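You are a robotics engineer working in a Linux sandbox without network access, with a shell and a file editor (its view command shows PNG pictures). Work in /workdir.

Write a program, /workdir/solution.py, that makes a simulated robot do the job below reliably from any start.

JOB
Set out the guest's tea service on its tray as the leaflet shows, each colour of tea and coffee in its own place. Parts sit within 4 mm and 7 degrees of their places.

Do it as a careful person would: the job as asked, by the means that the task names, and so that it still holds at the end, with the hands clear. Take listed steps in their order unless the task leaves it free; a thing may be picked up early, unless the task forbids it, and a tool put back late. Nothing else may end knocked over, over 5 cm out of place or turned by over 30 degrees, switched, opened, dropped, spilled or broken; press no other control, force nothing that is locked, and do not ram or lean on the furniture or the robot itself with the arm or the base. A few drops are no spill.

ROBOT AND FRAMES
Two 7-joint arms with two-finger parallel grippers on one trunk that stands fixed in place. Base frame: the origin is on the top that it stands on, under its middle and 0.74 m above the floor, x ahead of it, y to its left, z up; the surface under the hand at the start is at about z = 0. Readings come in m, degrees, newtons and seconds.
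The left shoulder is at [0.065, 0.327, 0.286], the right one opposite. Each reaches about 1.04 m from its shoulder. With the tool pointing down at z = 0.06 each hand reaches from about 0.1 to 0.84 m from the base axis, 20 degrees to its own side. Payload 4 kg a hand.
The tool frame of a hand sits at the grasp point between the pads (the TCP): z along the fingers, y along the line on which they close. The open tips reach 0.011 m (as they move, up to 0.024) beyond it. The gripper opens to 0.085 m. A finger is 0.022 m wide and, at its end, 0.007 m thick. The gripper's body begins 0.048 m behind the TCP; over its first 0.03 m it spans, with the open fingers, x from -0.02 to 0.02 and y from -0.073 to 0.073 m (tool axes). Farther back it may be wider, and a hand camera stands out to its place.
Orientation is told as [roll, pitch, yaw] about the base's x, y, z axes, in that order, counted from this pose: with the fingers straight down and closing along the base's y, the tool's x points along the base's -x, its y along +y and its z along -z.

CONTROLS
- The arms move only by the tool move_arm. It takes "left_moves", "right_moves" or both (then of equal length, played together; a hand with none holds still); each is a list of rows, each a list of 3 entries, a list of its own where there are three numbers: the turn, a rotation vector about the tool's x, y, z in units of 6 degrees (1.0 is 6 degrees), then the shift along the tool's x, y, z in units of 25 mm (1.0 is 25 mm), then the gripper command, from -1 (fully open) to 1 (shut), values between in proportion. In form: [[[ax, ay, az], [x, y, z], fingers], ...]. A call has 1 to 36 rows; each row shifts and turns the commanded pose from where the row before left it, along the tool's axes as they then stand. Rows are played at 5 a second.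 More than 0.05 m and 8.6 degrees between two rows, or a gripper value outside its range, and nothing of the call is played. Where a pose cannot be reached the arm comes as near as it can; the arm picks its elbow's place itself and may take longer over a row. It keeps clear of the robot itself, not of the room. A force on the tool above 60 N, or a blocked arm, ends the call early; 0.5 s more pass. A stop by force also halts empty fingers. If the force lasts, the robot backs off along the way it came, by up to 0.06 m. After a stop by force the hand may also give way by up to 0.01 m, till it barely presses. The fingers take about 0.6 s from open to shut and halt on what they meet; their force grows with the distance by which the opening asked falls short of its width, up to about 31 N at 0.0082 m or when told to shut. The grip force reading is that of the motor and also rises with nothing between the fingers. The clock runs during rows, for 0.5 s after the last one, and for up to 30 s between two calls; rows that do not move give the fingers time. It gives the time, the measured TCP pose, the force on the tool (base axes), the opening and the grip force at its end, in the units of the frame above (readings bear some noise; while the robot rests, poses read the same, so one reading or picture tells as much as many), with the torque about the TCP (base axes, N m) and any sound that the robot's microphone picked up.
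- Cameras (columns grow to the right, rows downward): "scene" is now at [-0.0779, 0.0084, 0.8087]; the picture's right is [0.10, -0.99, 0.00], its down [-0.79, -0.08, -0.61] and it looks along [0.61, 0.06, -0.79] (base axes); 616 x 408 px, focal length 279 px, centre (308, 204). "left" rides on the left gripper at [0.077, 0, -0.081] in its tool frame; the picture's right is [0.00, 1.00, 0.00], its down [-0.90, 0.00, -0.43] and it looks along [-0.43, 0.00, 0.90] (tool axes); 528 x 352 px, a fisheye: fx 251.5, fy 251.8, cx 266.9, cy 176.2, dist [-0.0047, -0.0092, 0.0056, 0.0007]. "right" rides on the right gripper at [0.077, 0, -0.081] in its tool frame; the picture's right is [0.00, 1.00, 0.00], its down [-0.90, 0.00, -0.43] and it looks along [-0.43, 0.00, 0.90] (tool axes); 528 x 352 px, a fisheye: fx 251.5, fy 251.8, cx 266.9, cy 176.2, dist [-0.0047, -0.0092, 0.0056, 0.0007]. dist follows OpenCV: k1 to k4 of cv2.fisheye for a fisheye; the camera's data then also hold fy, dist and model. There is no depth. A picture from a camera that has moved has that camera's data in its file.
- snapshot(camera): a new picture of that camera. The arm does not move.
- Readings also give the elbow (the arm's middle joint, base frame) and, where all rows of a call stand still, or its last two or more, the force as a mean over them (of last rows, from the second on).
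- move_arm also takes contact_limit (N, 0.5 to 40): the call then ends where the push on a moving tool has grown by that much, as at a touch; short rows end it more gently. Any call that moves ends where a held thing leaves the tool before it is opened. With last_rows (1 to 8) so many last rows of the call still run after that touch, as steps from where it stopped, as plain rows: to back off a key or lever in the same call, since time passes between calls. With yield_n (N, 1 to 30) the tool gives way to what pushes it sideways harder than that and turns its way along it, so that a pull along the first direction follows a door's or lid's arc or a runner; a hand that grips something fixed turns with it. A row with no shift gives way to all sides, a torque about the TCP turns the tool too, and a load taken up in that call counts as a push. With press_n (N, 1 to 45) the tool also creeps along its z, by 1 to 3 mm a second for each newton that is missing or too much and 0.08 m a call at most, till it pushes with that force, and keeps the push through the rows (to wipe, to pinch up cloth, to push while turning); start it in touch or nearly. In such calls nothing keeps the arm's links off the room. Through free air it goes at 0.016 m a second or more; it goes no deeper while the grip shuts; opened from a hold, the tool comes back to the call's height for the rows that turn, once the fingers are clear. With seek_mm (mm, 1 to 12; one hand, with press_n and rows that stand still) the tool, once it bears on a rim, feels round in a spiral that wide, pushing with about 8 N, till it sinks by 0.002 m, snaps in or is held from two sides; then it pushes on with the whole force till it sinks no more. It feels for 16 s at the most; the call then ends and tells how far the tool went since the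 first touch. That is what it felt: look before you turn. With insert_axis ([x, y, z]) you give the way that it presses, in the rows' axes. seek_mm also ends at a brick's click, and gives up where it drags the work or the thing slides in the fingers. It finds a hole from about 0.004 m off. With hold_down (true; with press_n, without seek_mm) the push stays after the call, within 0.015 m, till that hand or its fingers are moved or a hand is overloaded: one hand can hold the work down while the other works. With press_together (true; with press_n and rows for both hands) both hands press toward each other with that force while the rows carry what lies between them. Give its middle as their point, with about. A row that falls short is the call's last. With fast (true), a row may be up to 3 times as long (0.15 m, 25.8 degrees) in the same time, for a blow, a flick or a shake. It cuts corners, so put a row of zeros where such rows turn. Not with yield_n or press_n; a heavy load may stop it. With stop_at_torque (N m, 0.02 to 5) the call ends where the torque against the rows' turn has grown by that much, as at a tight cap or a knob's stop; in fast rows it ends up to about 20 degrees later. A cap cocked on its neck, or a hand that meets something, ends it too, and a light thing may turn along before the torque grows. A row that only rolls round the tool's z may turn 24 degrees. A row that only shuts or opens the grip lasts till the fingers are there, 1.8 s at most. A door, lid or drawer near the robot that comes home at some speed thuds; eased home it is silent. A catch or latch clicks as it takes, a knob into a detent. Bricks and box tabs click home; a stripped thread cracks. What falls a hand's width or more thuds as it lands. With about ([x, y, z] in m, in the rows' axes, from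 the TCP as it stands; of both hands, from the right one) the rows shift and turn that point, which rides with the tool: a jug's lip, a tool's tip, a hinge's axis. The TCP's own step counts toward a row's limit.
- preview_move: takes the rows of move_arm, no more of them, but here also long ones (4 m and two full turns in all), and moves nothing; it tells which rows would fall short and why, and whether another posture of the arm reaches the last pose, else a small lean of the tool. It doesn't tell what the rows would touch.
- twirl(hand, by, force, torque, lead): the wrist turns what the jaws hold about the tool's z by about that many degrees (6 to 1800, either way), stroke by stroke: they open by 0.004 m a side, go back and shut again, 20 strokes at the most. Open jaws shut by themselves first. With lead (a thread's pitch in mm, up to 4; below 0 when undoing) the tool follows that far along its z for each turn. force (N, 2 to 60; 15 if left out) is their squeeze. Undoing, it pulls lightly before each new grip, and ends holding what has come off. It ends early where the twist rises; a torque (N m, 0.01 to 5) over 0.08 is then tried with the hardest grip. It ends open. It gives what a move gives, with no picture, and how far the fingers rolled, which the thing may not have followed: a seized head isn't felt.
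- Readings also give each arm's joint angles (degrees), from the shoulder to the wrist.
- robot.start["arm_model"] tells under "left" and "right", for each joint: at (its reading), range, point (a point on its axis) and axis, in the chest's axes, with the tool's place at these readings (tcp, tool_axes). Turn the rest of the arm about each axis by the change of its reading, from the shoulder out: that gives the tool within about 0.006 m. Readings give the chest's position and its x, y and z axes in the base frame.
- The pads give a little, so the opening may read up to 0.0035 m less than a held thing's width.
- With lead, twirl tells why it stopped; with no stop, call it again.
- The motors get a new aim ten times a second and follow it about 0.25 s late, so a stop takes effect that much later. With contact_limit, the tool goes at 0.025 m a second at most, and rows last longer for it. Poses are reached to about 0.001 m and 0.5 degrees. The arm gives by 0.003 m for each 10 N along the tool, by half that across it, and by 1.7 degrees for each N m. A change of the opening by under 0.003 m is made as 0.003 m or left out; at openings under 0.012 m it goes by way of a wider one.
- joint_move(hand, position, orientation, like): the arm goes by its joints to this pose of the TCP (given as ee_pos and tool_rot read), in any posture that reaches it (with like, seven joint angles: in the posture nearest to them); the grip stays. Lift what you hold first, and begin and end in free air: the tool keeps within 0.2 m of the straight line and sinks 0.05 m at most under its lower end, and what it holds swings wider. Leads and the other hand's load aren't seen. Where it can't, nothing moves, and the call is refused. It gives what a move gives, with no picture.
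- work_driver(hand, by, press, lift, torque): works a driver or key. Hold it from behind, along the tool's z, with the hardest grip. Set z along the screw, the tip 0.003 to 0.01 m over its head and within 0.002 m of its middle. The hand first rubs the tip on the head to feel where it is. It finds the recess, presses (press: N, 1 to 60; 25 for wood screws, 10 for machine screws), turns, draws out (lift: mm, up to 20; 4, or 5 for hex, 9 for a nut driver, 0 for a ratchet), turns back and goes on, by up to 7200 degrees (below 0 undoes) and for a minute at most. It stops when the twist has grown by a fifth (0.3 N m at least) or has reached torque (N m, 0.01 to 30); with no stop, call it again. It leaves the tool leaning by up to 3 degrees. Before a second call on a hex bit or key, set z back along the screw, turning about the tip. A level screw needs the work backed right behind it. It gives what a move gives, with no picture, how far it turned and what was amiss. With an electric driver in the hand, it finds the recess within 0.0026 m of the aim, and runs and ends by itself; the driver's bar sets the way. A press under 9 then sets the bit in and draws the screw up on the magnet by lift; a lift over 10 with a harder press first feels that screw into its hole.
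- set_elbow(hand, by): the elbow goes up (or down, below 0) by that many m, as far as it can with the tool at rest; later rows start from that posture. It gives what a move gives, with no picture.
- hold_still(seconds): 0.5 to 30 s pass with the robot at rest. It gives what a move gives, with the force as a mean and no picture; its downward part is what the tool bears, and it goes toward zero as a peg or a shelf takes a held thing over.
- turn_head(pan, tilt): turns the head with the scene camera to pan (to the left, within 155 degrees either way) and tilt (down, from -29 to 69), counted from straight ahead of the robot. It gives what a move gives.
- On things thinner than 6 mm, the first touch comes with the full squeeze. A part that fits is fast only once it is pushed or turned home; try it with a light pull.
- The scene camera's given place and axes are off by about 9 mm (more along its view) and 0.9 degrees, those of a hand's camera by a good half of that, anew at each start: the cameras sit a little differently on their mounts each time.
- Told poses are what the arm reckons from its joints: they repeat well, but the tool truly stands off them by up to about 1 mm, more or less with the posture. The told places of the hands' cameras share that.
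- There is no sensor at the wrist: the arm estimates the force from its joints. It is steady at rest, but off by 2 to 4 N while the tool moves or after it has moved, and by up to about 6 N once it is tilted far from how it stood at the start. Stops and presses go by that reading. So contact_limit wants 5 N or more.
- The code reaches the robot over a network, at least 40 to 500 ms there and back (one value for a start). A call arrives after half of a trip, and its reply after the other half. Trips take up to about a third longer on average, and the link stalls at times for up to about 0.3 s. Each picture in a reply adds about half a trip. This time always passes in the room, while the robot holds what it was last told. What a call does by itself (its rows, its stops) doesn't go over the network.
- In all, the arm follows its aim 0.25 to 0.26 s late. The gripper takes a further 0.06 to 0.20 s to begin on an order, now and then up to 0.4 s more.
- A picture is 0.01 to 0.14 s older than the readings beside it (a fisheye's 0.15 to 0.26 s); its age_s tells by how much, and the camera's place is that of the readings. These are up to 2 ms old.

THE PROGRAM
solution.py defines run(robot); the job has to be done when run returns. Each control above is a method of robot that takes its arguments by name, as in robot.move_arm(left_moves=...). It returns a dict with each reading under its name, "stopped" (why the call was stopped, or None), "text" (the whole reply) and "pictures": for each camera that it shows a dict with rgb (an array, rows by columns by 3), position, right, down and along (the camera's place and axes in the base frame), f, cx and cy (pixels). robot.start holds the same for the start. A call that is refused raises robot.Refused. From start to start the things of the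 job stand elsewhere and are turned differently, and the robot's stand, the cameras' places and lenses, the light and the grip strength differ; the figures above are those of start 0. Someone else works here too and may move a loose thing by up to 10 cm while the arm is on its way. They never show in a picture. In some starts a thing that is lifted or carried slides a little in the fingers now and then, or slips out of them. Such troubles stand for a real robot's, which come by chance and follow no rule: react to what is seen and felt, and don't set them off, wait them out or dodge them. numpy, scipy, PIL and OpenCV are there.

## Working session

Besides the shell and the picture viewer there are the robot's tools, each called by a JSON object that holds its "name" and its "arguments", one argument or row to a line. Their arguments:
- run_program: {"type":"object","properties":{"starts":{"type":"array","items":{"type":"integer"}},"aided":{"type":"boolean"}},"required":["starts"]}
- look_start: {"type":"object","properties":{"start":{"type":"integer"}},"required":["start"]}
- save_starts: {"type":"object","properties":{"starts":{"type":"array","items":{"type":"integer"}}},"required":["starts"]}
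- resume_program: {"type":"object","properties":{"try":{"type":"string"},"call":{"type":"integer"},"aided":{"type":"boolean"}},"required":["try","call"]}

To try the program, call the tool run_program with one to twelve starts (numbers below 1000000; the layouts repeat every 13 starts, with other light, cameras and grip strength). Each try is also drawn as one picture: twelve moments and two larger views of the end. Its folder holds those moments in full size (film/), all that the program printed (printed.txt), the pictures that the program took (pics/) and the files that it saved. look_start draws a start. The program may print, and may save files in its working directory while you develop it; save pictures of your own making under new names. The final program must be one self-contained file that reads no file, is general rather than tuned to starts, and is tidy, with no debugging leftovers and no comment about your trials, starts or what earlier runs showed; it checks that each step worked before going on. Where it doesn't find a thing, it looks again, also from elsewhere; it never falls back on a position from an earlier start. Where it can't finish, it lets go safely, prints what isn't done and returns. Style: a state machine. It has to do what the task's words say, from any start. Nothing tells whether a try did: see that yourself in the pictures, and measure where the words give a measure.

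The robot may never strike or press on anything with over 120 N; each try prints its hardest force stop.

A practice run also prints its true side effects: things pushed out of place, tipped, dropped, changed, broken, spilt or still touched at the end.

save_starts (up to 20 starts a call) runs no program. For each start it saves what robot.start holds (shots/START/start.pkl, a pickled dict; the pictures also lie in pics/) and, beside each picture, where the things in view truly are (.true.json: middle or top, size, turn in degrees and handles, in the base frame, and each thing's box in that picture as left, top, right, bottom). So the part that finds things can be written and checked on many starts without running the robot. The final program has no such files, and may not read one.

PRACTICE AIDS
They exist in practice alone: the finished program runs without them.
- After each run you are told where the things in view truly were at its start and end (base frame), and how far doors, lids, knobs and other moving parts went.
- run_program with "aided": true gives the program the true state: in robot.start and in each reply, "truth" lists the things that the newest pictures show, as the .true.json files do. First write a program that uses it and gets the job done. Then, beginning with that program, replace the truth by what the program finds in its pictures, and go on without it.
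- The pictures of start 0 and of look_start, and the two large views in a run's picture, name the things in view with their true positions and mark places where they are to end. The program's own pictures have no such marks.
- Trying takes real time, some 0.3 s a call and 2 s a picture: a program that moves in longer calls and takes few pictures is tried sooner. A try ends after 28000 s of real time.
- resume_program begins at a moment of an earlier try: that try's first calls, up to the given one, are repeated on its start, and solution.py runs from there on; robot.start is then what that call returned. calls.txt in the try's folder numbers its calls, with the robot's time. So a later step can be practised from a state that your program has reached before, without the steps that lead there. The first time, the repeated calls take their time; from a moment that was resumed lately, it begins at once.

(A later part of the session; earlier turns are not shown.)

```bash
cd /workdir && cat src/d_vision.py src/e_parts.py
```

```text
# --------------------------------------------------------------------------- pictures

TONES = np.array([[1 / 3, 1.4, -0.6], [1 / 3, -1.4, -0.6], [1 / 3, 0.0, 1.2]], np.float32)
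POCKET_HUE = np.array([0.065, -0.115])
WHITE = ((0.0, 0.02), (0.0, -0.02), 0.028)


def doubled(normals):
    """Directions with their angles doubled, so that opposite ones agree."""
    return np.c_[normals[:, 0] ** 2 - normals[:, 1] ** 2, 2 * normals[:, 0] * normals[:, 1]]


def told_camera(picture):
    """A camera's pose as its picture tells it: x to the right, y down, z along the view."""
    axes = np.array([picture[name] for name in ("right", "down", "along")], float)
    return Pose(picture["position"], Rotation.from_matrix(axes.T).as_matrix())


class View:
    """A picture with its camera. A hand camera rides on the arm's tool, so its pose is taken from there."""

    def __init__(self, picture, arm=None):
        self.rgb = np.asarray(picture["rgb"], np.float32)
        self.focal = np.array([picture["f"], picture.get("fy", picture["f"])])
        self.centre = np.array([picture["cx"], picture["cy"]])
        self.dist = picture["dist"] if picture.get("model") == "fisheye" else None
        self.tool, self.opening, self.cast = (arm.pose, arm.opening, arm.cast) if arm else (None, None, np.zeros(2))
        self.place(self.tool @ arm.mount if arm else told_camera(picture), rough=not (arm and arm.calibrated))
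        self.tones = cv2.GaussianBlur(self.rgb, (0, 0), 0.7) @ TONES
        dx, dy = (cv2.Sobel(self.tones, cv2.CV_32F, *order) / 8 for order in ((1, 0), (0, 1)))
        energy = (dx * dx + dy * dy).sum(axis=2)
        self.grain = float(np.sqrt(np.median(energy[60:260, 120:400])))
        floor = (1.5 * self.grain + 0.015 * self.tones[..., 0]) ** 2
        flow = np.dstack([(dx * dx - dy * dy).sum(axis=2), 2 * (dx * dy).sum(axis=2)])
        self.flow = cv2.GaussianBlur(flow / (energy + floor)[..., None], (0, 0), 0.8)
        soft = cv2.GaussianBlur(self.rgb, (0, 0), 1.2)
        logs = np.log(soft + 6)
        self.chroma, self.glare = logs[..., ::2] - logs[..., 1:2], soft.min(axis=2) > 225
        self.maps = {}

    def likeness(self, hue):
        """How like the hue each pixel is, from 0 to 1."""
        if hue not in self.maps:
            pale, deep, spread = (np.array(part) for part in hue)
            apart = (self.chroma - self.cast) * ~self.glare[..., None] - pale
            apart -= np.clip(apart @ (deep - pale) / np.sum((deep - pale) ** 2), 0, 1)[..., None] * (deep - pale)
            self.maps[hue] = np.exp(-0.5 * (apart ** 2).sum(axis=2) / spread ** 2).astype(np.float32)
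            if hue == WHITE:
                usual = np.median(self.tones[..., 0][~self.blocked])
                self.maps[hue] *= np.clip(self.tones[..., 0] / usual * 4 - 1.2, 0, 1)
        return self.maps[hue]

    def place(self, camera, rough=False):
        """Sets the camera's pose, and with it the pixels that the fingers and the picture's border block."""
        self.eye, self.axes = camera.p, camera.R.T
        height, width = self.rgb.shape[:2]
        blocked = np.ones((height, width), np.uint8)
        blocked[4:-4, 4:-4] = 0
        if self.dist is not None:
            rows, columns = np.ogrid[:height, :width]
            blocked[np.hypot(columns - self.centre[0], rows - self.centre[1]) > self.focal[0]] = 1
        if self.tool is not None:
            fingers = np.zeros_like(blocked)
            for slabs in hand(round(self.opening / MM)).pieces[:4]:
                for corners in self.project(self.tool(slabs.corners)):
                    cv2.fillConvexPoly(fingers, cv2.convexHull(corners.round().astype(np.int32)), 1)
            size = 37 if rough else 9
            blocked |= cv2.dilate(fingers, np.ones((size, size), np.uint8))
        self.blocked = blocked.astype(bool)

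    def project(self, points):
        local = (np.asarray(points) - self.eye) @ self.axes.T
        if self.dist is None:
            return self.centre + self.focal * local[..., :2] / np.maximum(local[..., 2:], 1e-3)
        side = np.maximum(np.hypot(local[..., 0], local[..., 1]), 1e-12)
        angle = np.arctan2(side, local[..., 2]).clip(max=1.4)
        bent = angle * np.polyval([*self.dist[::-1], 1.0], angle * angle)
        return self.centre + self.focal * local[..., :2] * (bent / side)[..., None]

    def cells(self, pixels):
        """Row and column of each pixel, kept inside the picture."""
        height, width = self.blocked.shape
        return ((pixels[..., 1] + 0.5).astype(int).clip(0, height - 1),
                (pixels[..., 0] + 0.5).astype(int).clip(0, width - 1))

    def sees(self, points):
        return ~self.blocked[self.cells(self.project(points))]

    def trace(self, points, tangents):
        """Where edge points show, their normals there, and the pixels they move across per metre of shift."""
        pixels = self.project(points)
        slopes = (self.project(points[:, None] + 1e-5 * np.eye(3)) - pixels[:, None]) / 1e-5
        normals = unit(np.einsum("nk,nki->ni", tangents, slopes))[:, ::-1] * [-1, 1]
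        return pixels, normals, np.einsum("nki,ni->nk", slopes, normals)

    def nearest_edges(self, pixels, normals, span, two_toned=False, masked=True):
        """The offset along each normal to the best edge within span pixels, and whether there is one.

        With two_toned, only edges count that get darker along the normal; with masked, none on the fingers."""
        steps = np.arange(-span - 1.5, span + 1.6, 0.5)
        grid = (pixels[:, None] + normals[:, None] * steps[:, None]).astype(np.float32)
        tones = cv2.remap(self.tones, grid[..., 0], grid[..., 1], cv2.INTER_CUBIC)
        change = tones[:, :-2] - tones[:, 2:]
        strength = change[..., 0] if two_toned else np.linalg.norm(change, axis=2)
        before, here, after = strength[:, :-2], strength[:, 1:-1], strength[:, 2:]
        steps, grid = steps[2:-2], grid[:, 2:-2]
        cells = self.cells(grid)
        aligned = (self.flow[cells] * doubled(normals)[:, None]).sum(axis=2)
        merit = (np.sqrt(here.clip(0)) * (here >= before) * (here > after) * (aligned > 0.25)
                 * ~(self.blocked[cells] & masked) * np.exp(-0.8 * (steps / span) ** 2))
        best, rows = merit.argmax(axis=1), np.arange(len(pixels))
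        a, b, c = before[rows, best], here[rows, best], after[rows, best]
        return steps[best] + 0.25 * (a - c) / np.minimum(a - 2 * b + c, -1e-9), merit[rows, best] > 0


def unhidden(points, view, others):
    """Which of the points neither the fingers nor the others (pairs of solid and pose) hide."""
    seen = view.sees(points)
    for other, place in others:
        inverse = place.inverse
        seen[seen] = ~other.hides(inverse(points[seen]), inverse(view.eye), slack=-1 * MM)
    return seen


def visible_outline(solid, pose, view, others=()):
    """Points and tangents of the solid's edges that show in the view."""
    points, tangents = solid.outline(pose.inverse(view.eye))
    points, tangents = pose(points), tangents @ pose.R.T
    seen = unhidden(points, view, others)
    return points[seen], tangents[seen]


def agreement(solid, pose, view, shifts, most=70):
    """For each shift of the pose: the summed agreement of outline and picture, and how much of the outline shows."""
    points, tangents = solid.outline(pose.inverse(view.eye))
    pick = np.linspace(0, len(points) - 1, min(most, len(points))).astype(int)
    points, tangents = pose(points[pick]), tangents[pick] @ pose.R.T
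    _, normals, _ = view.trace(points, tangents)
    cells = view.cells(view.project(points + shifts[:, None]))
    seen = ~view.blocked[cells]
    fits = (view.flow[cells] * doubled(normals)).sum(axis=2)
    return (fits * seen).mean(axis=1), seen.mean(axis=1)


def grid(half_x, half_y, step, heights=(0.0,)):
    xs, ys = (np.arange(-int(half / step), int(half / step) + 1) * step for half in (half_x, half_y))
    return np.array(list(itertools.product(xs, ys, heights)))


def robust_solve(J, offsets, scale, stiffness, drift, weights=1.0):
    """The step that best explains the offsets (pixels), held back toward where the unknowns began."""
    step = np.zeros(J.shape[1])
    for _ in range(5):
        w = weights / (1 + ((offsets - J @ step) / scale) ** 2)
        step = np.linalg.solve((J.T * w) @ J + np.diag(stiffness), (J.T * w) @ offsets - stiffness * drift)
    return step


@dataclass
class Fit:
    pose: Pose
    support: float
    count: int


def align(solid, pose, views, slack, spans=(4, 2.5, 1.5, 1.5), others=(), axes=np.eye(3), pivot=None, focus=None):
    """Moves the solid until its outline lies on the pictures' edges.

    slack tells how freely it may shift along (mm) and turn about (degrees) the given axes, through pivot.
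    With focus, edges near that point count most."""
    slack = np.maximum(np.r_[np.array(slack[:3]) * MM, np.radians(slack[3:])], 1e-7)
    pivot = pose(solid.middle) if pivot is None else pivot
    drift, support, count = np.zeros(6), 0.0, 0
    for span in spans:
        rows, offsets, weights, count = [], [], [], 0
        for view in views:
            points, tangents = visible_outline(solid, pose, view, others)
            if len(points) < 5:
                continue
            pixels, normals, slopes = view.trace(points, tangents)
            offset, found = view.nearest_edges(pixels, normals, span, solid.two_toned)
            rows.append(np.c_[slopes @ axes, np.cross(points - pivot, slopes) @ axes][found])
            offsets.append(offset[found])
            distance = np.linalg.norm(points[found] - focus, axis=1) if focus is not None else 0 * offset[found]
            weights.append(1 / (1 + (distance / 0.07) ** 2))
            count += len(points)
        if not rows or sum(map(len, rows)) < 8:
            return Fit(pose, 0.0, count)
        J, offsets = np.vstack(rows), np.concatenate(offsets)
        step = robust_solve(J, offsets, max(0.5, span / 3), 1 / slack ** 2, drift, np.concatenate(weights))
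        support = float((np.abs(offsets - J @ step) < 1.0).sum() / count)
        pose = pose.turned(axes @ step[3:], pivot).shifted(axes @ step[:3])
        pivot, drift = pivot + axes @ step[:3], drift + step
    return Fit(pose, support, count)


def seek_tray(views, near, reach, spread):
    """The level pose, within reach (m, x and y) and spread (degrees) of near, at which the tray shows best."""
    distance = min(np.linalg.norm(view.eye - near.p) for view in views)
    shifts, guesses = grid(*reach, 0.003 + 0.004 * distance), []
    for yaw in range(-spread, spread + 1, 2 if distance < 0.6 else 4):
        pose = level(*near.p, near.yaw + yaw)
        scores = np.mean([agreement(TRAY, pose, view, shifts, 150)[0] for view in views], axis=0)
        guesses.append((scores.max(), pose.shifted(shifts[scores.argmax()])))
    return max(guesses, key=lambda pair: pair[0])


def calibrate(views, mount, tray):
    """Refines a hand camera's pose in the tool's frame, and the tray's pose, from pictures of tray and open pads."""
    drift = np.zeros(9)
    stiffness = 1 / np.r_[[8 * MM] * 3, [0.015] * 3, 1.0, 1.0, 1.0] ** 2
    for span, on_pads in ((12, 0), (12, 0), (9, 0), (7, 0), (5, 0), (3, 0), (3, 6), (3, 4), (2, 2.5), (1.5, 2), (1.5, 1.5)):
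        rows, offsets, count = [], [], 0
        for view in views:
            outlines = [(*visible_outline(TRAY, tray, view), span, True),
                        (view.tool(PAD_EDGES[0]), PAD_EDGES[1] @ view.tool.R.T, on_pads, False)]
            for points, tangents, reach, of_tray in outlines:
                if len(points) < 5 or not reach:
                    continue
                pixels, normals, slopes = view.trace(points, tangents)
                offset, found = view.nearest_edges(pixels, normals, reach, True, masked=of_tray)
                moved = np.c_[slopes[:, :2], np.cross(points - tray.p, slopes)[:, 2]] * of_tray
                rows.append(np.c_[-slopes @ view.axes.T, -np.cross(points - view.eye, slopes) @ view.axes.T, moved][found])
                offsets.append(offset[found])
                count += len(points)
        if count < 100:
            return mount, Fit(tray, 0.0, count)
        J, offsets = np.vstack(rows), np.concatenate(offsets)
        step = robust_solve(J, offsets, max(0.5, span / 4, on_pads / 3), stiffness, drift)
        mount, drift = mount @ Pose(step[:3], turn(step[3:6])), drift + step
        tray = tray.turned(step[8] * EZ, tray.p).shifted([*step[6:8], 0])
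        for view in views:
            view.place(view.tool @ mount)
    return mount, Fit(tray, float((np.abs(offsets - J @ step) < 1.0).sum() / count), count)


def colour_cast(views, tray):
    """A camera's colour cast, from the pale floors of the tray's pockets."""
    centres = SAUCER_POCKETS + [(row, column) for row in CAPSULE_ROWS.values() for column in CAPSULE_COLUMNS]
    points = tray(np.vstack([circle(6, FLOOR, MM, centre)[0] for centre in centres]))
    samples = [view.chroma[view.cells(view.project(points[view.sees(points)]))] for view in views]
    return np.median(np.vstack(samples), axis=0) - POCKET_HUE


# --------------------------------------------------------------------------- the parts and their places

PITCHES = (0, 10, -10, 20, -20, *range(30, 136, 15), *range(-30, -136, -15))


@dataclass(frozen=True)
class Hold:
    """How the jaws take a part, in mm and degrees in the part's frame.

    The finger tips pass one of the spots by one of the depths; the jaws close along y, turned by one of the yaws, and
    lean about that line by one of the pitches. With feel, the tips first touch down on the part."""

    width: float
    squeeze: float
    spots: tuple
    depths: tuple
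    yaws: tuple = (0,)
    pitches: tuple = PITCHES
    feel: bool = False


@dataclass(frozen=True, eq=False)
class Kind:
    """A sort of part.

    hue: its palest and deepest colour as (log r/g, log b/g), and the spread about them.
    fold: in how many turns about its upright axis it looks the same (0 for round).
    lying: the tilts at which it rests when it has fallen over, and rolls: its turns about its own axis then.
    body: the part without its handle."""

    name: str
    solid: Solid
    hue: tuple
    fold: int
    lying: tuple
    hold: Hold
    body: Solid = None
    rolls: tuple = (0, 180)

    @property
    def turns(self):
        return [Pose(R=about(EZ, yaw)) for yaw in range(0, 360, 360 // (self.fold or 24))]


BY_SIDES = Hold(37.4, 4.5, ((0, 0, 46),), (10, 7, 4))
BY_WAIST = Hold(28.4, 4.5, ((0, 0, 15),), (6, 3, 0))

LOWER = Kind("lower divider", LOWER_DIVIDER, ((0.14, -0.28), (0.2, -0.6), 0.06), 2, (90,),
             Hold(3, 3, ((0, 0, 24),), (8,)))
UPPER = Kind("upper divider", UPPER_DIVIDER, ((0.3, 0.06), (0.7, 0.02), 0.07), 2, (90,),
             Hold(3, 3, ((20, 0, 30), (-20, 0, 30)), (10,)))
BREAKFAST = Kind("breakfast tea", CARTON, ((0.65, -0.06), (1.1, -0.08), 0.08), 4, (90,), BY_SIDES)
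MINT = Kind("mint tea", CARTON, ((-0.35, -0.29), (-0.6, -0.5), 0.07), 4, (90,), BY_SIDES)
CAMOMILE = Kind("camomile tea", CARTON, ((0.13, -0.72), (0.17, -1.15), 0.07), 4, (90,), BY_SIDES)
BERRY = Kind("berry tea", CARTON, ((0.23, 0.4), (0.42, 0.7), 0.07), 4, (90,), BY_SIDES)
MILK = Kind("milk pot", MILK_POT, ((0.0, 0.0), (-0.05, 0.09), 0.035), 0, (79, 180),
            Hold(36.4, 4.0, ((0, 0, 25.5),), (13, 9, 6)))
TEAL = Kind("teal capsule", CAPSULE, ((-0.7, 0.03), (-2.6, 0.1), 0.14), 0, (102,), BY_WAIST)
GOLD = Kind("gold capsule", CAPSULE, ((0.12, -0.42), (0.25, -1.1), 0.09), 0, (102,), BY_WAIST)
WELCOME = Kind("welcome card", CARD, ((0.0, -0.04), (0.025, -0.085), 0.022), 2, (90,),
               Hold(4, 4, ((0, 0, 72),), (12,)))
WATER = Kind("water bottle", BOTTLE, ((-0.22, 0.17), (-0.36, 0.25), 0.03), 0, (90,),
             Hold(29, 12, ((0, 0, 125.5),), (11,)))
PLATE = Kind("saucer", SAUCER, WHITE, 0, (),
             Hold(34, 9, ((0, 34.5, 12), (0, -34.5, 12)), (2,), pitches=(0,), feel=True))
COFFEE_CUP = Kind("cup", CUP, WHITE, 1, (86,),
                  Hold(56, 9, ((0, 0, 48), (0, 0, 36)), (16, 8, 4), yaws=tuple(range(-180, 180, 15))), CUP_BODY, (50, -50))


@dataclass(eq=False)
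class Thing:
    """A part where it was seen last; studied once it has been looked at there from all sides."""

    kind: Kind
    pose: Pose
    merit: float = 0.0
    studied: bool = False

    @property
    def fallen(self):
        return self.pose.tilt > 35

    @property
    def middle(self):
        return self.pose(self.kind.solid.middle)

    @property
    def shape(self):
        return self.kind.solid, self.pose


@dataclass(frozen=True, eq=False)
class Place:
    """Where a part belongs, in mm and degrees in the tray's frame.

    entry is how deep the part goes in; drops are the heights from which it may be let go there."""

    kind: Kind
    at: tuple
    yaw: float
    entry: float
    drops: tuple = (0,)

    def on(self, tray):
        return tray @ level(*np.array(self.at) * MM, self.yaw)

    def holds(self, thing, tray):
        """Whether the part sits in this place."""
        off = self.on(tray).inverse @ thing.pose
        return (thing.kind is self.kind and np.hypot(*off.p[:2]) < 4 * MM and abs(off.p[2]) < 3 * MM and off.tilt < 6
                and (not self.kind.fold or abs(wrap(off.yaw, 360 / self.kind.fold)) < 6))


def carton_place(kind, x, y):
    return Place(kind, (BOX[0] + 23.6 * x, BOX[1] + 23.6 * y, 8), 0, 40, drops=(0, 3, 6))


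LEAFLET_STEPS = [
    Place(LOWER, (*BOX, 8), 90, 26),
    Place(UPPER, (*BOX, 8), 0, 32),
    carton_place(BREAKFAST, -1, -1), carton_place(MINT, -1, 1),
    carton_place(CAMOMILE, 1, -1), carton_place(BERRY, 1, 1),
    *(Place(kind, (CAPSULE_ROWS[kind.name], column, 7), 0, 8)
      for kind in (MILK, TEAL, GOLD) for column in CAPSULE_COLUMNS),
    *(Place(WATER, (*pocket, 7), 0, 20) for pocket in BOTTLE_POCKETS),
    Place(WELCOME, (*CARD_SLOT, 7.5), 90, 20),
    *(Place(PLATE, (*pocket, 7), 0, 8) for pocket in SAUCER_POCKETS),
    *(Place(COFFEE_CUP, (*pocket, 16), 90, 5) for pocket in SAUCER_POCKETS),
]
```

```bash
cd /workdir && cat src/f_finding.py
```

```text
# --------------------------------------------------------------------------- the table and what stands on it

CELL = 3 * MM
TILE = 0.05
TABLE_HUE = ((0.055, -0.085), (0.08, -0.125), 0.02)
MAT_HUE = ((-0.11, 0.11), (-0.16, 0.15), 0.025)


def tints(views, points, hue, blur=1.0):
    """For each view and point: how like the hue the picture is there, and how much that view counts."""
    likeness, weights = [], []
    for view in views:
        at = view.cells(view.project(points))
        likeness.append(cv2.GaussianBlur(view.likeness(hue), (0, 0), blur)[at])
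        weights.append(~view.blocked[at] / np.linalg.norm(points - view.eye, axis=1) ** 2)
    return np.array(likeness), np.array(weights)


def mean_tint(views, points, hue, blur=1.0):
    likeness, weights = tints(views, points, hue, blur)
    return (likeness * weights).sum(axis=0) / (weights.sum(axis=0) + 1)


def clearance(points, shapes, enough=0.03):
    """The least distance from the points to the shapes (pairs of solid and pose), up to enough."""
    least = enough
    for solid, pose in shapes:
        near = points[np.linalg.norm(points - pose(solid.middle), axis=1) < solid.reach + least]
        if len(near):
            least = min(least, solid.distance(pose.inverse(near)).min())
    return least


class Table:
    """What stays put: the top, the tray, the mats, the leaflet, and things that are no part of the job."""

    def __init__(self, tray, views):
        self.tray = tray
        self.frame = tray @ Pose([-0.45, -0.7, 0])
        self.size = (250, 440)
        self.cells = self.frame(np.array(list(np.ndindex(*self.size, 1))) * CELL)
        self.leaflet = self.find_leaflet(views)
        self.mats = self.find_mats(views)
        self.holders = []
        taken = self.under([(TRAY, tray), *self.mats], 6 * MM)
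        bare = self.opened(mean_tint(views, self.cells, TABLE_HUE) > 0.5) | taken
        labels, _ = ndimage.label(bare)
        self.top = np.zeros(self.size, bool)
        self.top[ndimage.find_objects(labels)[labels[self.index(tray.p)] - 1]] = True
        local = self.leaflet.inverse(self.cells)
        self.behind_leaflet = ((local[:, 2] < 0) & (np.abs(local[:, 1]) < 0.216)).reshape(self.size)
        self.clutter = np.zeros((0, 3))

    def index(self, points):
        at = np.round(self.frame.inverse(points)[..., :2] / CELL).astype(int)
        return at[..., 0].clip(0, self.size[0] - 1), at[..., 1].clip(0, self.size[1] - 1)

    def opened(self, mask, size=3):
        return ndimage.binary_opening(mask.reshape(self.size), np.ones((size, size)))

    def under(self, shapes, margin):
        """The cells that the shapes stand over."""
        mask = np.zeros(self.size, np.uint8)
        for solid, pose in shapes:
            cv2.fillConvexPoly(mask, cv2.convexHull(np.c_[self.index(pose(solid.skin))[::-1]].astype(np.int32)), 1)
        return ndimage.distance_transform_edt(mask == 0) * CELL <= margin

    def find_leaflet(self, views):
        shifts, best = grid(0.07, 0.1, 4 * MM), []
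        for yaw in np.arange(-12, 12.1, 1.2):
            pose = self.tray @ Pose([-0.19, 0, 8 * MM], about(EZ, yaw) @ about(EY, 59))
            fits, seen = np.sum([agreement(LEAFLET, pose, view, shifts, 80) for view in views], axis=0)
            score = fits / (seen + 0.2)
            best.append((score.max(), pose.shifted(shifts[score.argmax()])))
        score, pose = max(best, key=lambda pair: pair[0])
        if score < 0.2:
            raise Trouble("the leaflet's stand was not found")
        return align(LEAFLET, pose, views, (10, 10, 0, 0, 0, 3)).pose

    def find_mats(self, views):
        labels, count = ndimage.label(self.opened(mean_tint(views, self.cells + EZ * MAT, MAT_HUE) > 0.4))
        patches = [self.cells[labels.ravel() == label] for label in range(1, count + 1)]
        mats = []
        for side in (-1, 1):
            own = [patch for patch in patches
                   if len(patch) > 150 and 0.15 < side * self.tray.inverse(patch.mean(axis=0))[1] < 0.46]
            if own:
                centre, size, yaw = cv2.minAreaRect(np.vstack(own)[:, :2].astype(np.float32))
                x, y = (np.array(size) + CELL) / 2 / MM
                mats.append((Solid(Block((-x, -y, 0), (x, y, MAT / MM))), level(*centre, 0, yaw)))
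        return mats

    def map_clutter(self, views, things):
        """Notes where things stand that are no part of the job, from the colour of the top."""
        bare = np.zeros(len(self.cells), bool)
        for hue, z in ((TABLE_HUE, 0.0), (MAT_HUE, MAT)):
            likeness, weights = tints(views, self.cells + EZ * z, hue)
            bare |= ((likeness > 0.3) & (weights > 0)).any(axis=0)
        known = self.under([(TRAY, self.tray), *self.mats, *(thing.shape for thing in things)], 12 * MM)
        strange = (~bare & (weights > 0).any(axis=0)).reshape(self.size) & ~known & ~self.behind_leaflet
        strange = self.opened(strange & ndimage.binary_erosion(self.top, iterations=5), 5)
        spread = np.indices(self.size).sum(axis=0) % 2 == 0
        self.clutter = np.vstack([self.cells[(strange & spread).ravel()] + EZ * z for z in (0.02, 0.04, 0.06)])

    def inside_mat(self, points):
        """How far the points lie inside a mat's border; below zero outside."""
        return np.max([np.full(len(points), -1.0)] + [(mat.pieces[0].half - np.abs(pose.inverse(points)))[:, :2].min(axis=1)
                                                      for mat, pose in self.mats], axis=0)

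    def on_tray(self, point):
        return bool((np.abs(self.tray.inverse(point)) < TRAY.pieces[0].half)[:2].all())

    def supports(self, points):
        """The lowest and the highest level at which a part may stand at each of the points."""
        local, inside = self.tray.inverse(points), self.inside_mat(points)
        deck = np.max([(np.abs(local - piece.middle) < piece.half)[:, :2].all(axis=1) * 2 * piece.half[2]
                       for piece in TRAY.pieces], axis=0)
        return np.c_[np.where(deck > 0, 7.5 * MM, MAT * (inside > 6 * MM)), np.maximum(deck, MAT * (inside > -0.02))]

    @property
    def shapes(self):
        return [(TRAY, self.tray), (LEAFLET_STAND, self.leaflet), *self.mats, *self.holders]


# --------------------------------------------------------------------------- finding the parts

def best_views(views, point, most=3):
    """The views that show a point best, each with a weight."""
    weighed = [(view.eye[2] ** 0.5 / np.linalg.norm(view.eye - point) ** 2.5, view) for view in views
               if view.sees(point + grid(0.02, 0.02, 0.02)).mean() > 0.3]
    weighed = sorted(weighed, key=lambda pair: -pair[0])[:most]
    return [(weight / weighed[0][0], view) for weight, view in weighed]


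def edge_fits(solid, pose, view, others=()):
    """How well each visible point of the outline lies on an edge of the picture, from -1 to 1."""
    points, tangents = visible_outline(solid, pose, view, others)
    if len(points) < 3:
        return np.zeros(0)
    pixels, normals, _ = view.trace(points, tangents)
    return (view.flow[view.cells(pixels)] * doubled(normals)).sum(axis=1)


def evidence(kind, pose, views, others=()):
    """How well the pictures bear out the part at this pose: its edges, its colour, and how much of it shows."""
    edges = colour = shown = tinted = 0.0
    for weight, view in best_views(views, pose(kind.solid.middle)):
        fits = edge_fits(kind.solid, pose, view, others)
        share = weight / len(kind.solid.outline(pose.inverse(view.eye))[0])
        edges, shown = edges + share * fits.sum(), shown + share * len(fits)
        core = pose(kind.solid.core)
        core = core[unhidden(core, view, others)]
        colour += weight * view.likeness(kind.hue)[view.cells(view.project(core))].sum()
        tinted += weight * len(core)
    return edges / (shown + 0.05), colour / (tinted + 2), shown


def merit(kind, pose, views, others=()):
    edges, colour, shown = evidence(kind, pose, views, others)
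    return edges * min(1.0, 0.5 + colour / 0.7) if shown > 0.2 else 0.0


def stances(kind, fallen):
    """The ways a part may be turned, standing or lying."""
    step = np.degrees(4.5 * MM / kind.solid.reach)
    if fallen:
        return [about(EZ, yaw) @ about(EY, tilt) @ about(EZ, 90) for tilt in kind.lying
                for yaw in (np.arange(0, 360, 1.4 * step) if tilt < 180 else [0])]
    return [about(EZ, yaw) for yaw in (np.arange(0, 360 / kind.fold, step) if kind.fold > 1 else [0])]


def rest_height(solid, R):
    return -(solid.skin @ R[2]).min()


def suspects(kind, fallen, cells, views, table):
    """The poses at which the part's outline and colour best match the pictures, best first."""
    body, turns = kind.body or kind.solid, stances(kind, fallen)
    if kind.fold == 2 and not fallen:
        cells = cells[table.inside_mat(cells) > 0.01]
    if not turns or not len(cells):
        return []
    floors = table.supports(cells)
    middles = cells + EZ * (floors.mean(axis=1) + rest_height(body, turns[0]) + body.middle @ turns[0][2])[:, None]
    tint = mean_tint(views, middles, kind.hue, blur=2.0)
    chosen = np.flatnonzero(tint > 0.18)
    keys = np.floor(cells[chosen, :2] / TILE) @ [1000, 1]
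    tiles = sorted((chosen[keys == key] for key in np.unique(keys)), key=lambda tile: -np.sort(tint[tile])[-30:].sum())
    found = []
    for tile in tiles[:200 if len(turns) == 1 else 20]:
        twice = tile[floors[tile, 1] > floors[tile, 0]]
        spots = np.vstack([cells[tile] + EZ * floors[tile, :1], cells[twice] + EZ * floors[twice, 1:]])
        centre, seeing, best = spots.mean(axis=0), best_views(views, middles[tile].mean(axis=0)), []
        for R in turns:
            pose = Pose(centre - R @ body.middle * [1, 1, 0] + EZ * rest_height(body, R), R)
            total, shown = np.zeros(len(spots)), 0.25
            for weight, view in seeing:
                fits, seen = agreement(body, pose, view, spots - centre, most=50)
                total, shown = total + weight * fits, shown + weight * seen
            score = total / shown + 0.2 * tint[np.r_[tile, twice]]
            best.append((score.max(), pose.shifted(spots[score.argmax()] - centre)))
        found += sorted(best, key=lambda pair: -pair[0])[:2 if fallen else 1]
    return [pose for _, pose in sorted(found, key=lambda pair: -pair[0])]


def with_handle(pose, views):
    """Turns a cup about its axis to where the pictures show its handle."""
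    def score(turned):
        total = 0.0
        for view in views:
            rod = turned(HANDLE.pieces[0].points)
            rod = rod[unhidden(rod, view, [(CUP_BODY, pose)])]
            total += (edge_fits(HANDLE, turned, view, [(CUP_BODY, pose)]) - 0.2).sum()
            total += 0.6 * (view.likeness(WHITE)[view.cells(view.project(rod))] - 0.5).sum()
        return total

    turns = [pose @ Pose(R=about(EZ, spin)) for spin in range(0, 360, 5)]
    return max((turned for turned in turns if turned(HANDLE.skin)[:, 2].min() > -6 * MM), key=score, default=pose)


def settle(kind, pose, views, table, others=(), spans=(4, 2.5, 1.5, 1.5)):
    """Fits a part to the pictures: level on what is under it, unless a tilted pose is clearly better."""
    solid = kind.solid
    views = [view for _, view in best_views(views, pose(solid.middle))]
    spin = 6 if kind.fold else 0
    starts, fits = [pose], []
    if pose.tilt < 35:
        middle = pose(solid.middle)
        floors = table.supports(middle[None])[0]
        for floor in set(floors):
            flat = level(*middle[:2], floor, pose.yaw) @ Pose(-solid.middle * [1, 1, 0])
            flat = align(solid, flat, views, (6, 6, 0, 0, 0, spin), spans, others).pose
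            fits.append((merit(kind, flat, views, others) * 1.06, flat))
        if floors[0] < floors[1] and kind.fold != 2:
            flat = max(fits, key=lambda pair: pair[0])[1].at_height(floors.mean())
            starts += [flat.turned(about(EZ, yaw) @ EX * 0.3, flat(solid.middle)) for yaw in range(0, 360, 60)]
    for start in starts:
        free = align(solid, start, views, (6, 6, 4, 10, 10, spin), spans, others, axes=start.R).pose
        fits.append((merit(kind, free, views, others), free))
    score, pose = max(fits, key=lambda pair: pair[0])
    return Thing(kind, pose, score)


def seated(place, tray, views, others, favour=0.06):
    """The part with its foot in its place, where it may lean a little: a list of one, if the pictures show it there."""
    kind, fits = place.kind, []
    views = [view for _, view in best_views(views, place.on(tray).p)]
    for lean in (0, -2.5, 2.5) if kind is WELCOME else (0,):
        start = place.on(tray) @ Pose(R=about(EX, lean))
        slack = (1.2, 1.2, 0.3, 1.5, 1.5, {0: 0, 2: 0.5}.get(kind.fold, 4))
        pose = align(kind.solid, start, views, slack, (5, 3, 1.5, 1.5), others, pivot=start.p).pose
        fits.append((merit(kind, pose, views, others), pose))
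    score, pose = max(fits, key=lambda pair: pair[0])
    return [Thing(kind, pose, score * (1.06 + favour))] if score > 0.35 else []


def overlap(thing, other):
    """Whether two parts claim the same room."""
    apart = np.linalg.norm(thing.middle - other.middle)
    return apart < 0.015 or apart < 0.15 and any(
        clearance(a.pose(np.vstack([a.kind.solid.core, a.kind.solid.skin])), [b.shape]) < -1.2 * MM - 0.04 * apart
        for a, b in ((thing, other), (other, thing)))


def detect(wanted, views, table, known, near=None):
    """Looks in the views for the wanted parts (a list of kinds), clear of the known ones: standing, then lying."""
    found, guesses = [], []
    for fallen, enough in ((False, 0.52), (True, 0.4)):
        missing = list(wanted)
        for thing in found:
            missing.remove(thing.kind)
        free = ndimage.binary_dilation(table.top, iterations=2) & ~table.behind_leaflet
        cells = table.cells[(free & ~table.under([thing.shape for thing in known + found], 0)).ravel()]
        if near is not None:
            cells = cells[np.linalg.norm((cells - near)[:, :2], axis=1) < 0.16]
        for kind in dict.fromkeys(missing):
            for pose in suspects(kind, fallen, cells, views, table)[:2 * missing.count(kind) + 3]:
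                others = [thing.shape for thing in known + found if np.linalg.norm(thing.pose.p - pose.p) < 0.15]
                if kind.body:
                    seeing = [view for _, view in best_views(views, pose.p)]
                    pose = align(kind.body, pose, seeing, (6, 6, 3, 4, 4, 0), axes=pose.R).pose
                    pose = with_handle(pose, seeing)
                if merit(kind, pose, views, others) > 0.15:
                    guesses.append(settle(kind, pose, views, table, others))
        for guess in sorted(guesses, key=lambda thing: -thing.merit):
            if guess.merit > enough and guess.kind in missing and not any(overlap(guess, other) for other in known + found):
                missing.remove(guess.kind)
                found.append(guess)
    return found


def in_hand(kind, held, view, keen):
    """The held part's pose in the tool's frame, from a picture.

    The part may have slid along the pads or swung about the line between them; keen takes any sign of that."""
    solid, pose, closing = kind.solid, view.tool @ held, view.tool.R[:, 1]
    axes, spin = np.c_[np.cross(closing, pose.R[:, 2]), closing, pose.R[:, 2]], 3 * (kind.fold == 1)

    def fitted(start, slack):
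        fit = align(solid, start, [view], slack, (5, 3, 1.5, 1.5), axes=axes, pivot=start(solid.middle * EZ))
        return merit(kind, fit.pose, [view]), fit.pose

    if kind.fold == 2:
        return held
    steady = fitted(pose, (1.0, 0.5, 0, 0, 0, spin))
    shifts, guesses = grid(0.006, 0.012, 0.002)[:, [0, 2, 1]] @ axes.T, []
    for swing in range(-30, 31, 3):
        swung = pose.turned(closing * np.radians(swing), view.tool(EZ * 0.012))
        fits, seen = agreement(solid, swung, view, shifts)
        score = fits / (seen + 0.1) - 0.003 * abs(swing) - 5 * np.linalg.norm(shifts, axis=1)
        guesses.append((score.max(), swung.shifted(shifts[score.argmax()])))
    choices = [(steady[0] + 0.06 * (not keen), steady[1])]
    for start in [pose] + [start for _, start in sorted(guesses, key=lambda pair: -pair[0])[:3]]:
        score, slid = fitted(start, (3, 0.4, 4, 0, 6, spin))
        choices.append((score - 6 * slid.apart(pose, solid.core), slid))
    return view.tool.inverse @ max(choices, key=lambda pair: pair[0])[1]
```

```bash
cd /workdir && cat src/g_planning.py
```

```text
# --------------------------------------------------------------------------- planning

ROOMY = 6 * MM
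LIFT = 0.07


def inside_box(points, low, high):
    return points[((points > low) & (points < high)).all(axis=1)]


class Obstacles:
    """What a hand and its load have to keep clear of: known shapes, and points on other things."""

    def __init__(self, shapes, clutter):
        self.shapes, self.clutter = shapes, clutter
        self.skins = [pose(solid.skin) for solid, pose in shapes]
        self.boxes = [(skin.min(axis=0), skin.max(axis=0)) for skin in self.skins]

    def gaps(self, solid, pose, enough):
        """The distances from the solid to the table and to each shape that is nearer than enough."""
        points, inverse = pose(solid.skin), pose.inverse
        low, high = points.min(axis=0) - enough, points.max(axis=0) + enough
        gaps = [points[:, 2].min()]
        for (other, place), skin, (least, most) in zip(self.shapes, self.skins, self.boxes):
            if (low < most).all() and (high > least).all():
                mine, theirs = inside_box(points, least - enough, most + enough), inside_box(skin, low, high)
                gaps.append(min(other.distance(place.inverse(mine)).min(initial=enough),
                                solid.distance(inverse(theirs)).min(initial=enough)))
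        return np.minimum(gaps, enough)

    def crowding(self, solid, pose):
        """How much of the clutter is in the solid's way."""
        near = self.clutter[np.linalg.norm(self.clutter - pose(solid.middle), axis=1) < solid.reach]
        return np.clip(1 - solid.distance(pose.inverse(near)) / ROOMY, 0, 2).sum()

    def clear(self, solid, pose, margin):
        return self.gaps(solid, pose, margin).min() >= margin


@lru_cache(maxsize=None)
def grips(kind):
    """The tool's poses in the part's frame that fit the part, each with a cost."""
    hold, found = kind.hold, []
    own = Obstacles([(kind.solid, Pose(EZ))], None)
    for spot, (rank, depth), yaw, pitch in itertools.product(hold.spots, enumerate(hold.depths), hold.yaws, hold.pitches):
        R = pointing(180 + yaw, pitch)
        grip = Pose((np.array(spot) + R[:, 2] * (depth - tip_reach(hold.width))) * MM, R)
        if hold.feel or all(own.clear(hand(hold.width + gap, hold.width), grip.shifted(EZ), 2.5 * MM) for gap in (8, 16)):
            found.append((0.35 * rank + 0.1 * hold.spots.index(spot) + (yaw / 160) ** 2, grip))
    return found


def lean_cost(R):
    """What speaks against the tool's axes: its lean, and the slope of the line on which it closes."""
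    lean, slope = angle_between(R[:, 2], -EZ), abs(np.degrees(np.arcsin(R[2, 1])))
    return (lean / 25) ** 2 + (slope / 14) ** 2 if lean < 70 and slope < 40 else np.inf


def reach_cost(arm, tool, obstacles):
    """What speaks against the arm's posture at a pose of the tool, and the angle of its last joint there."""
    posture = arm.chain.posture(tool)
    if posture is None or arm.chain.posture(tool.shifted(EZ * LIFT), margin=2) is None:
        return np.inf, 0.0
    points = arm.chain.forward(np.radians(posture))[1]
    links = np.vstack([np.linspace(points[a], points[b], 12) for a, b in ((1, 3), (3, 5), (5, 6))])
    if clearance(links, obstacles.shapes, 0.07) < 0.07:
        return np.inf, 0.0
    stretched, straight_wrist = max(0, 35 - posture[3]) / 15, max(0, 15 - abs(posture[5])) / 10
    return stretched ** 2 + straight_wrist ** 2 + (posture[6] / 220) ** 4, posture[6]


@dataclass
class Stance:
    """One end of a move: the part's pose, the opening (mm) of the jaws around it and the angle of the last joint."""

    cost: float
    part: Pose
    opening: float
    wrist: float


def stances_at(arm, poses, grip, hold, obstacles, gaps, drops=(0,)):
    """The ways in which the arm can have the part at each of the poses; gaps maps a finger's gap to its cost."""
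    found = []
    for pose in poses:
        cost = lean_cost(pose.R @ grip.R)
        if cost < np.inf:
            reach, wrist = reach_cost(arm, pose @ grip, obstacles)
            cost += reach
        options = []
        for drop, (gap, extra) in itertools.product(drops, gaps.items()):
            extra += 0.12 * drop
            if cost == np.inf or options and min(option.cost for option in options) <= cost + extra:
                continue
            part, opening = pose.shifted(EZ * drop * MM), max(hold.width + 2 * gap, 13)
            jaws = hand(opening, hold.width)
            room = obstacles.gaps(jaws, part @ grip, ROOMY)
            if room.min() > 0.6 * MM:
                extra += 4 * ((1 - room / ROOMY) ** 3).sum() + 2 * np.log1p(obstacles.crowding(jaws, part @ grip))
                options.append(Stance(cost + extra, part, opening, wrist))
        found += sorted(options, key=lambda option: option.cost)[:1]
    return found


PICK_GAPS = {7: 0.0, 5: 0.2, 3: 0.8, 2: 1.6}
RELEASE_GAPS = {5: 0.0, 3: 0.1, 1.7: 0.4}


@dataclass
class Plan:
    """How an arm brings a part to a place, or to a free spot if place is None.

    grip is the tool's pose in the part's frame, goal the part's pose when it is let go; openings are in mm."""

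    cost: float
    arm: Arm
    thing: Thing
    grip: Pose
    goal: Pose
    taking: float
    leaving: float
    place: Place = None

    @property
    def entry(self):
        """Over how long a way down the part is guided at its goal."""
        return (self.place.entry if self.place else 12) * MM

    @property
    def drop(self):
        return self.goal.p[2] - self.place.at[2] * MM if self.place else 0.0


def plan_move(thing, goals, place, arms, obstacles, limit=np.inf):
    """The cheapest way to bring the part to one of the goals, or None; arms maps each arm to the cost of using it."""
    kind, best = thing.kind, None
    starts = [thing.pose @ turned for turned in kind.turns]
    bounds = [(rank + min(lean_cost(start.R @ grip.R) for start in starts)
               + min(lean_cost(goal.R @ grip.R) for goal in goals) + extra, rank + extra, arm, grip)
              for rank, grip in grips(kind) for arm, extra in arms.items()]
    for bound, cost, arm, grip in sorted(bounds, key=lambda entry: entry[0]):
        if bound >= limit:
            break
        picks = stances_at(arm, starts, grip, kind.hold, obstacles, PICK_GAPS)
        puts = picks and stances_at(arm, goals, grip, kind.hold, obstacles, RELEASE_GAPS, place.drops if place else (0,))
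        for pick, put in itertools.product(picks, puts):
            total = cost + pick.cost + put.cost + abs(pick.wrist - put.wrist) / 300
            if total < (best.cost if best else limit):
                turned = thing.pose.inverse @ pick.part
                best = Plan(total, arm, thing, turned @ grip, put.part @ turned.inverse, pick.opening, put.opening, place)
                limit = min(limit, 0.8 * total - 0.2)
    return best


def plan_put(plan, held, goals, place, obstacles):
    """The plan changed to the cheapest of the goals for a part that is already in the hand, or None."""
    arm, drops = plan.arm, place.drops if place else (0,)
    puts = stances_at(arm, goals, held.inverse, plan.thing.kind.hold, obstacles, RELEASE_GAPS, drops)
    put = min(puts, key=lambda stance: stance.cost + abs(stance.wrist - arm.joints[6]) / 100, default=None)
    return put and replace(plan, goal=put.part, leaving=put.opening, place=place)


def free_spots(thing, table, shapes, count=3):
    """Level spots near the part that have the most room around them."""
    taken = table.under([(TRAY, table.tray), *table.holders, *shapes], 0) | table.behind_leaflet | ~table.top
    taken[table.index(table.clutter)] = True
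    room = ndimage.distance_transform_edt(~taken).ravel() * CELL
    inside, size = table.inside_mat(table.cells), min(thing.kind.solid.reach, 0.05)
    score = np.minimum(room, 0.1) - 0.08 * np.linalg.norm(table.cells - thing.middle, axis=1)
    score[(room < size + 0.012) | (np.abs(inside) < size)] = -np.inf
    spots = []
    while len(spots) < count and score.max() > -np.inf:
        best = score.argmax()
        spots.append(table.cells[best] + EZ * MAT * (inside[best] > 0))
        score[np.linalg.norm(table.cells - spots[-1], axis=1) < 0.06] = -np.inf
    return spots


def resting(kind, spots, turns):
    """The part's poses on each of the spots, turned to each of the given axes."""
    return [Pose(spot - R @ kind.solid.middle * [1, 1, 0] + EZ * rest_height(kind.body or kind.solid, R), R)
            for spot in spots for R in turns]


def standing_on(spots, kind):
    return resting(kind, spots, [about(EZ, yaw) for yaw in range(0, 360, 30)])


def lying_on(spots, kind):
    """Poses of the part on its side with its top toward the robot, from which it can be stood up."""
    return resting(kind, spots, [about(EZ, yaw) @ about(EY, kind.lying[0]) @ about(EZ, roll)
                                 for yaw in (150, 180, 210) for roll in kind.rolls])


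def way_out(tool, height):
    """The tool's pose drawn up to a height, square to the line on which the jaws close."""
    up = EZ - tool.R[:, 1] * tool.R[2, 1]
    return tool.shifted(up * (height - tool.p[2]) / up[2])


def carrying_route(arm, goal, obstacles, loads):
    """Poses up, across and down to goal, as low as clears everything; loads are solids with their poses in the tool."""
    start = arm.aimed
    for height in np.arange(min(start.p[2], goal.p[2]), 0.5, 0.008):
        up, over = arm.raised(start, height), arm.raised(goal, height)
        across = [up, *arm.line(up, over, arm.joints, 0.015)[0]]
        if all(obstacles.clear(solid, pose @ held, 0.016) and not obstacles.crowding(solid, pose.shifted(-0.05 * EZ) @ held)
               for solid, held in loads for pose in across):
            return [start.at_height(min(up.p[2], start.p[2] + LIFT)), up, over,
                    goal.at_height(min(over.p[2], goal.p[2] + LIFT)), goal]
    raise Trouble("there is no free way")


def viewpoint(arm, target, distance, side):
    """A pose from which the hand camera looks at target, the hand turned by about side from the line of the arm."""
    azimuth = heading(target - arm.chain.shoulder)
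    choices = sorted((abs(tilt - 12) / 15 + abs(wrap(yaw - side)) / 40, tilt, yaw)
                     for tilt in (12, 0, 25, -15, -30) for yaw in range(0, 360, 15))
    for _, tilt, yaw in choices:
        R = pointing(azimuth + yaw, 25.5 - tilt)
        pose = Pose(target - R @ (CAMERA + distance * GAZE), R)
        pose = pose.at_height(max(pose.p[2], 0.33 if pose.p[0] < 0.42 else 0.2))
        if arm.chain.posture(pose, margin=8) is not None:
            return pose
    return None
```

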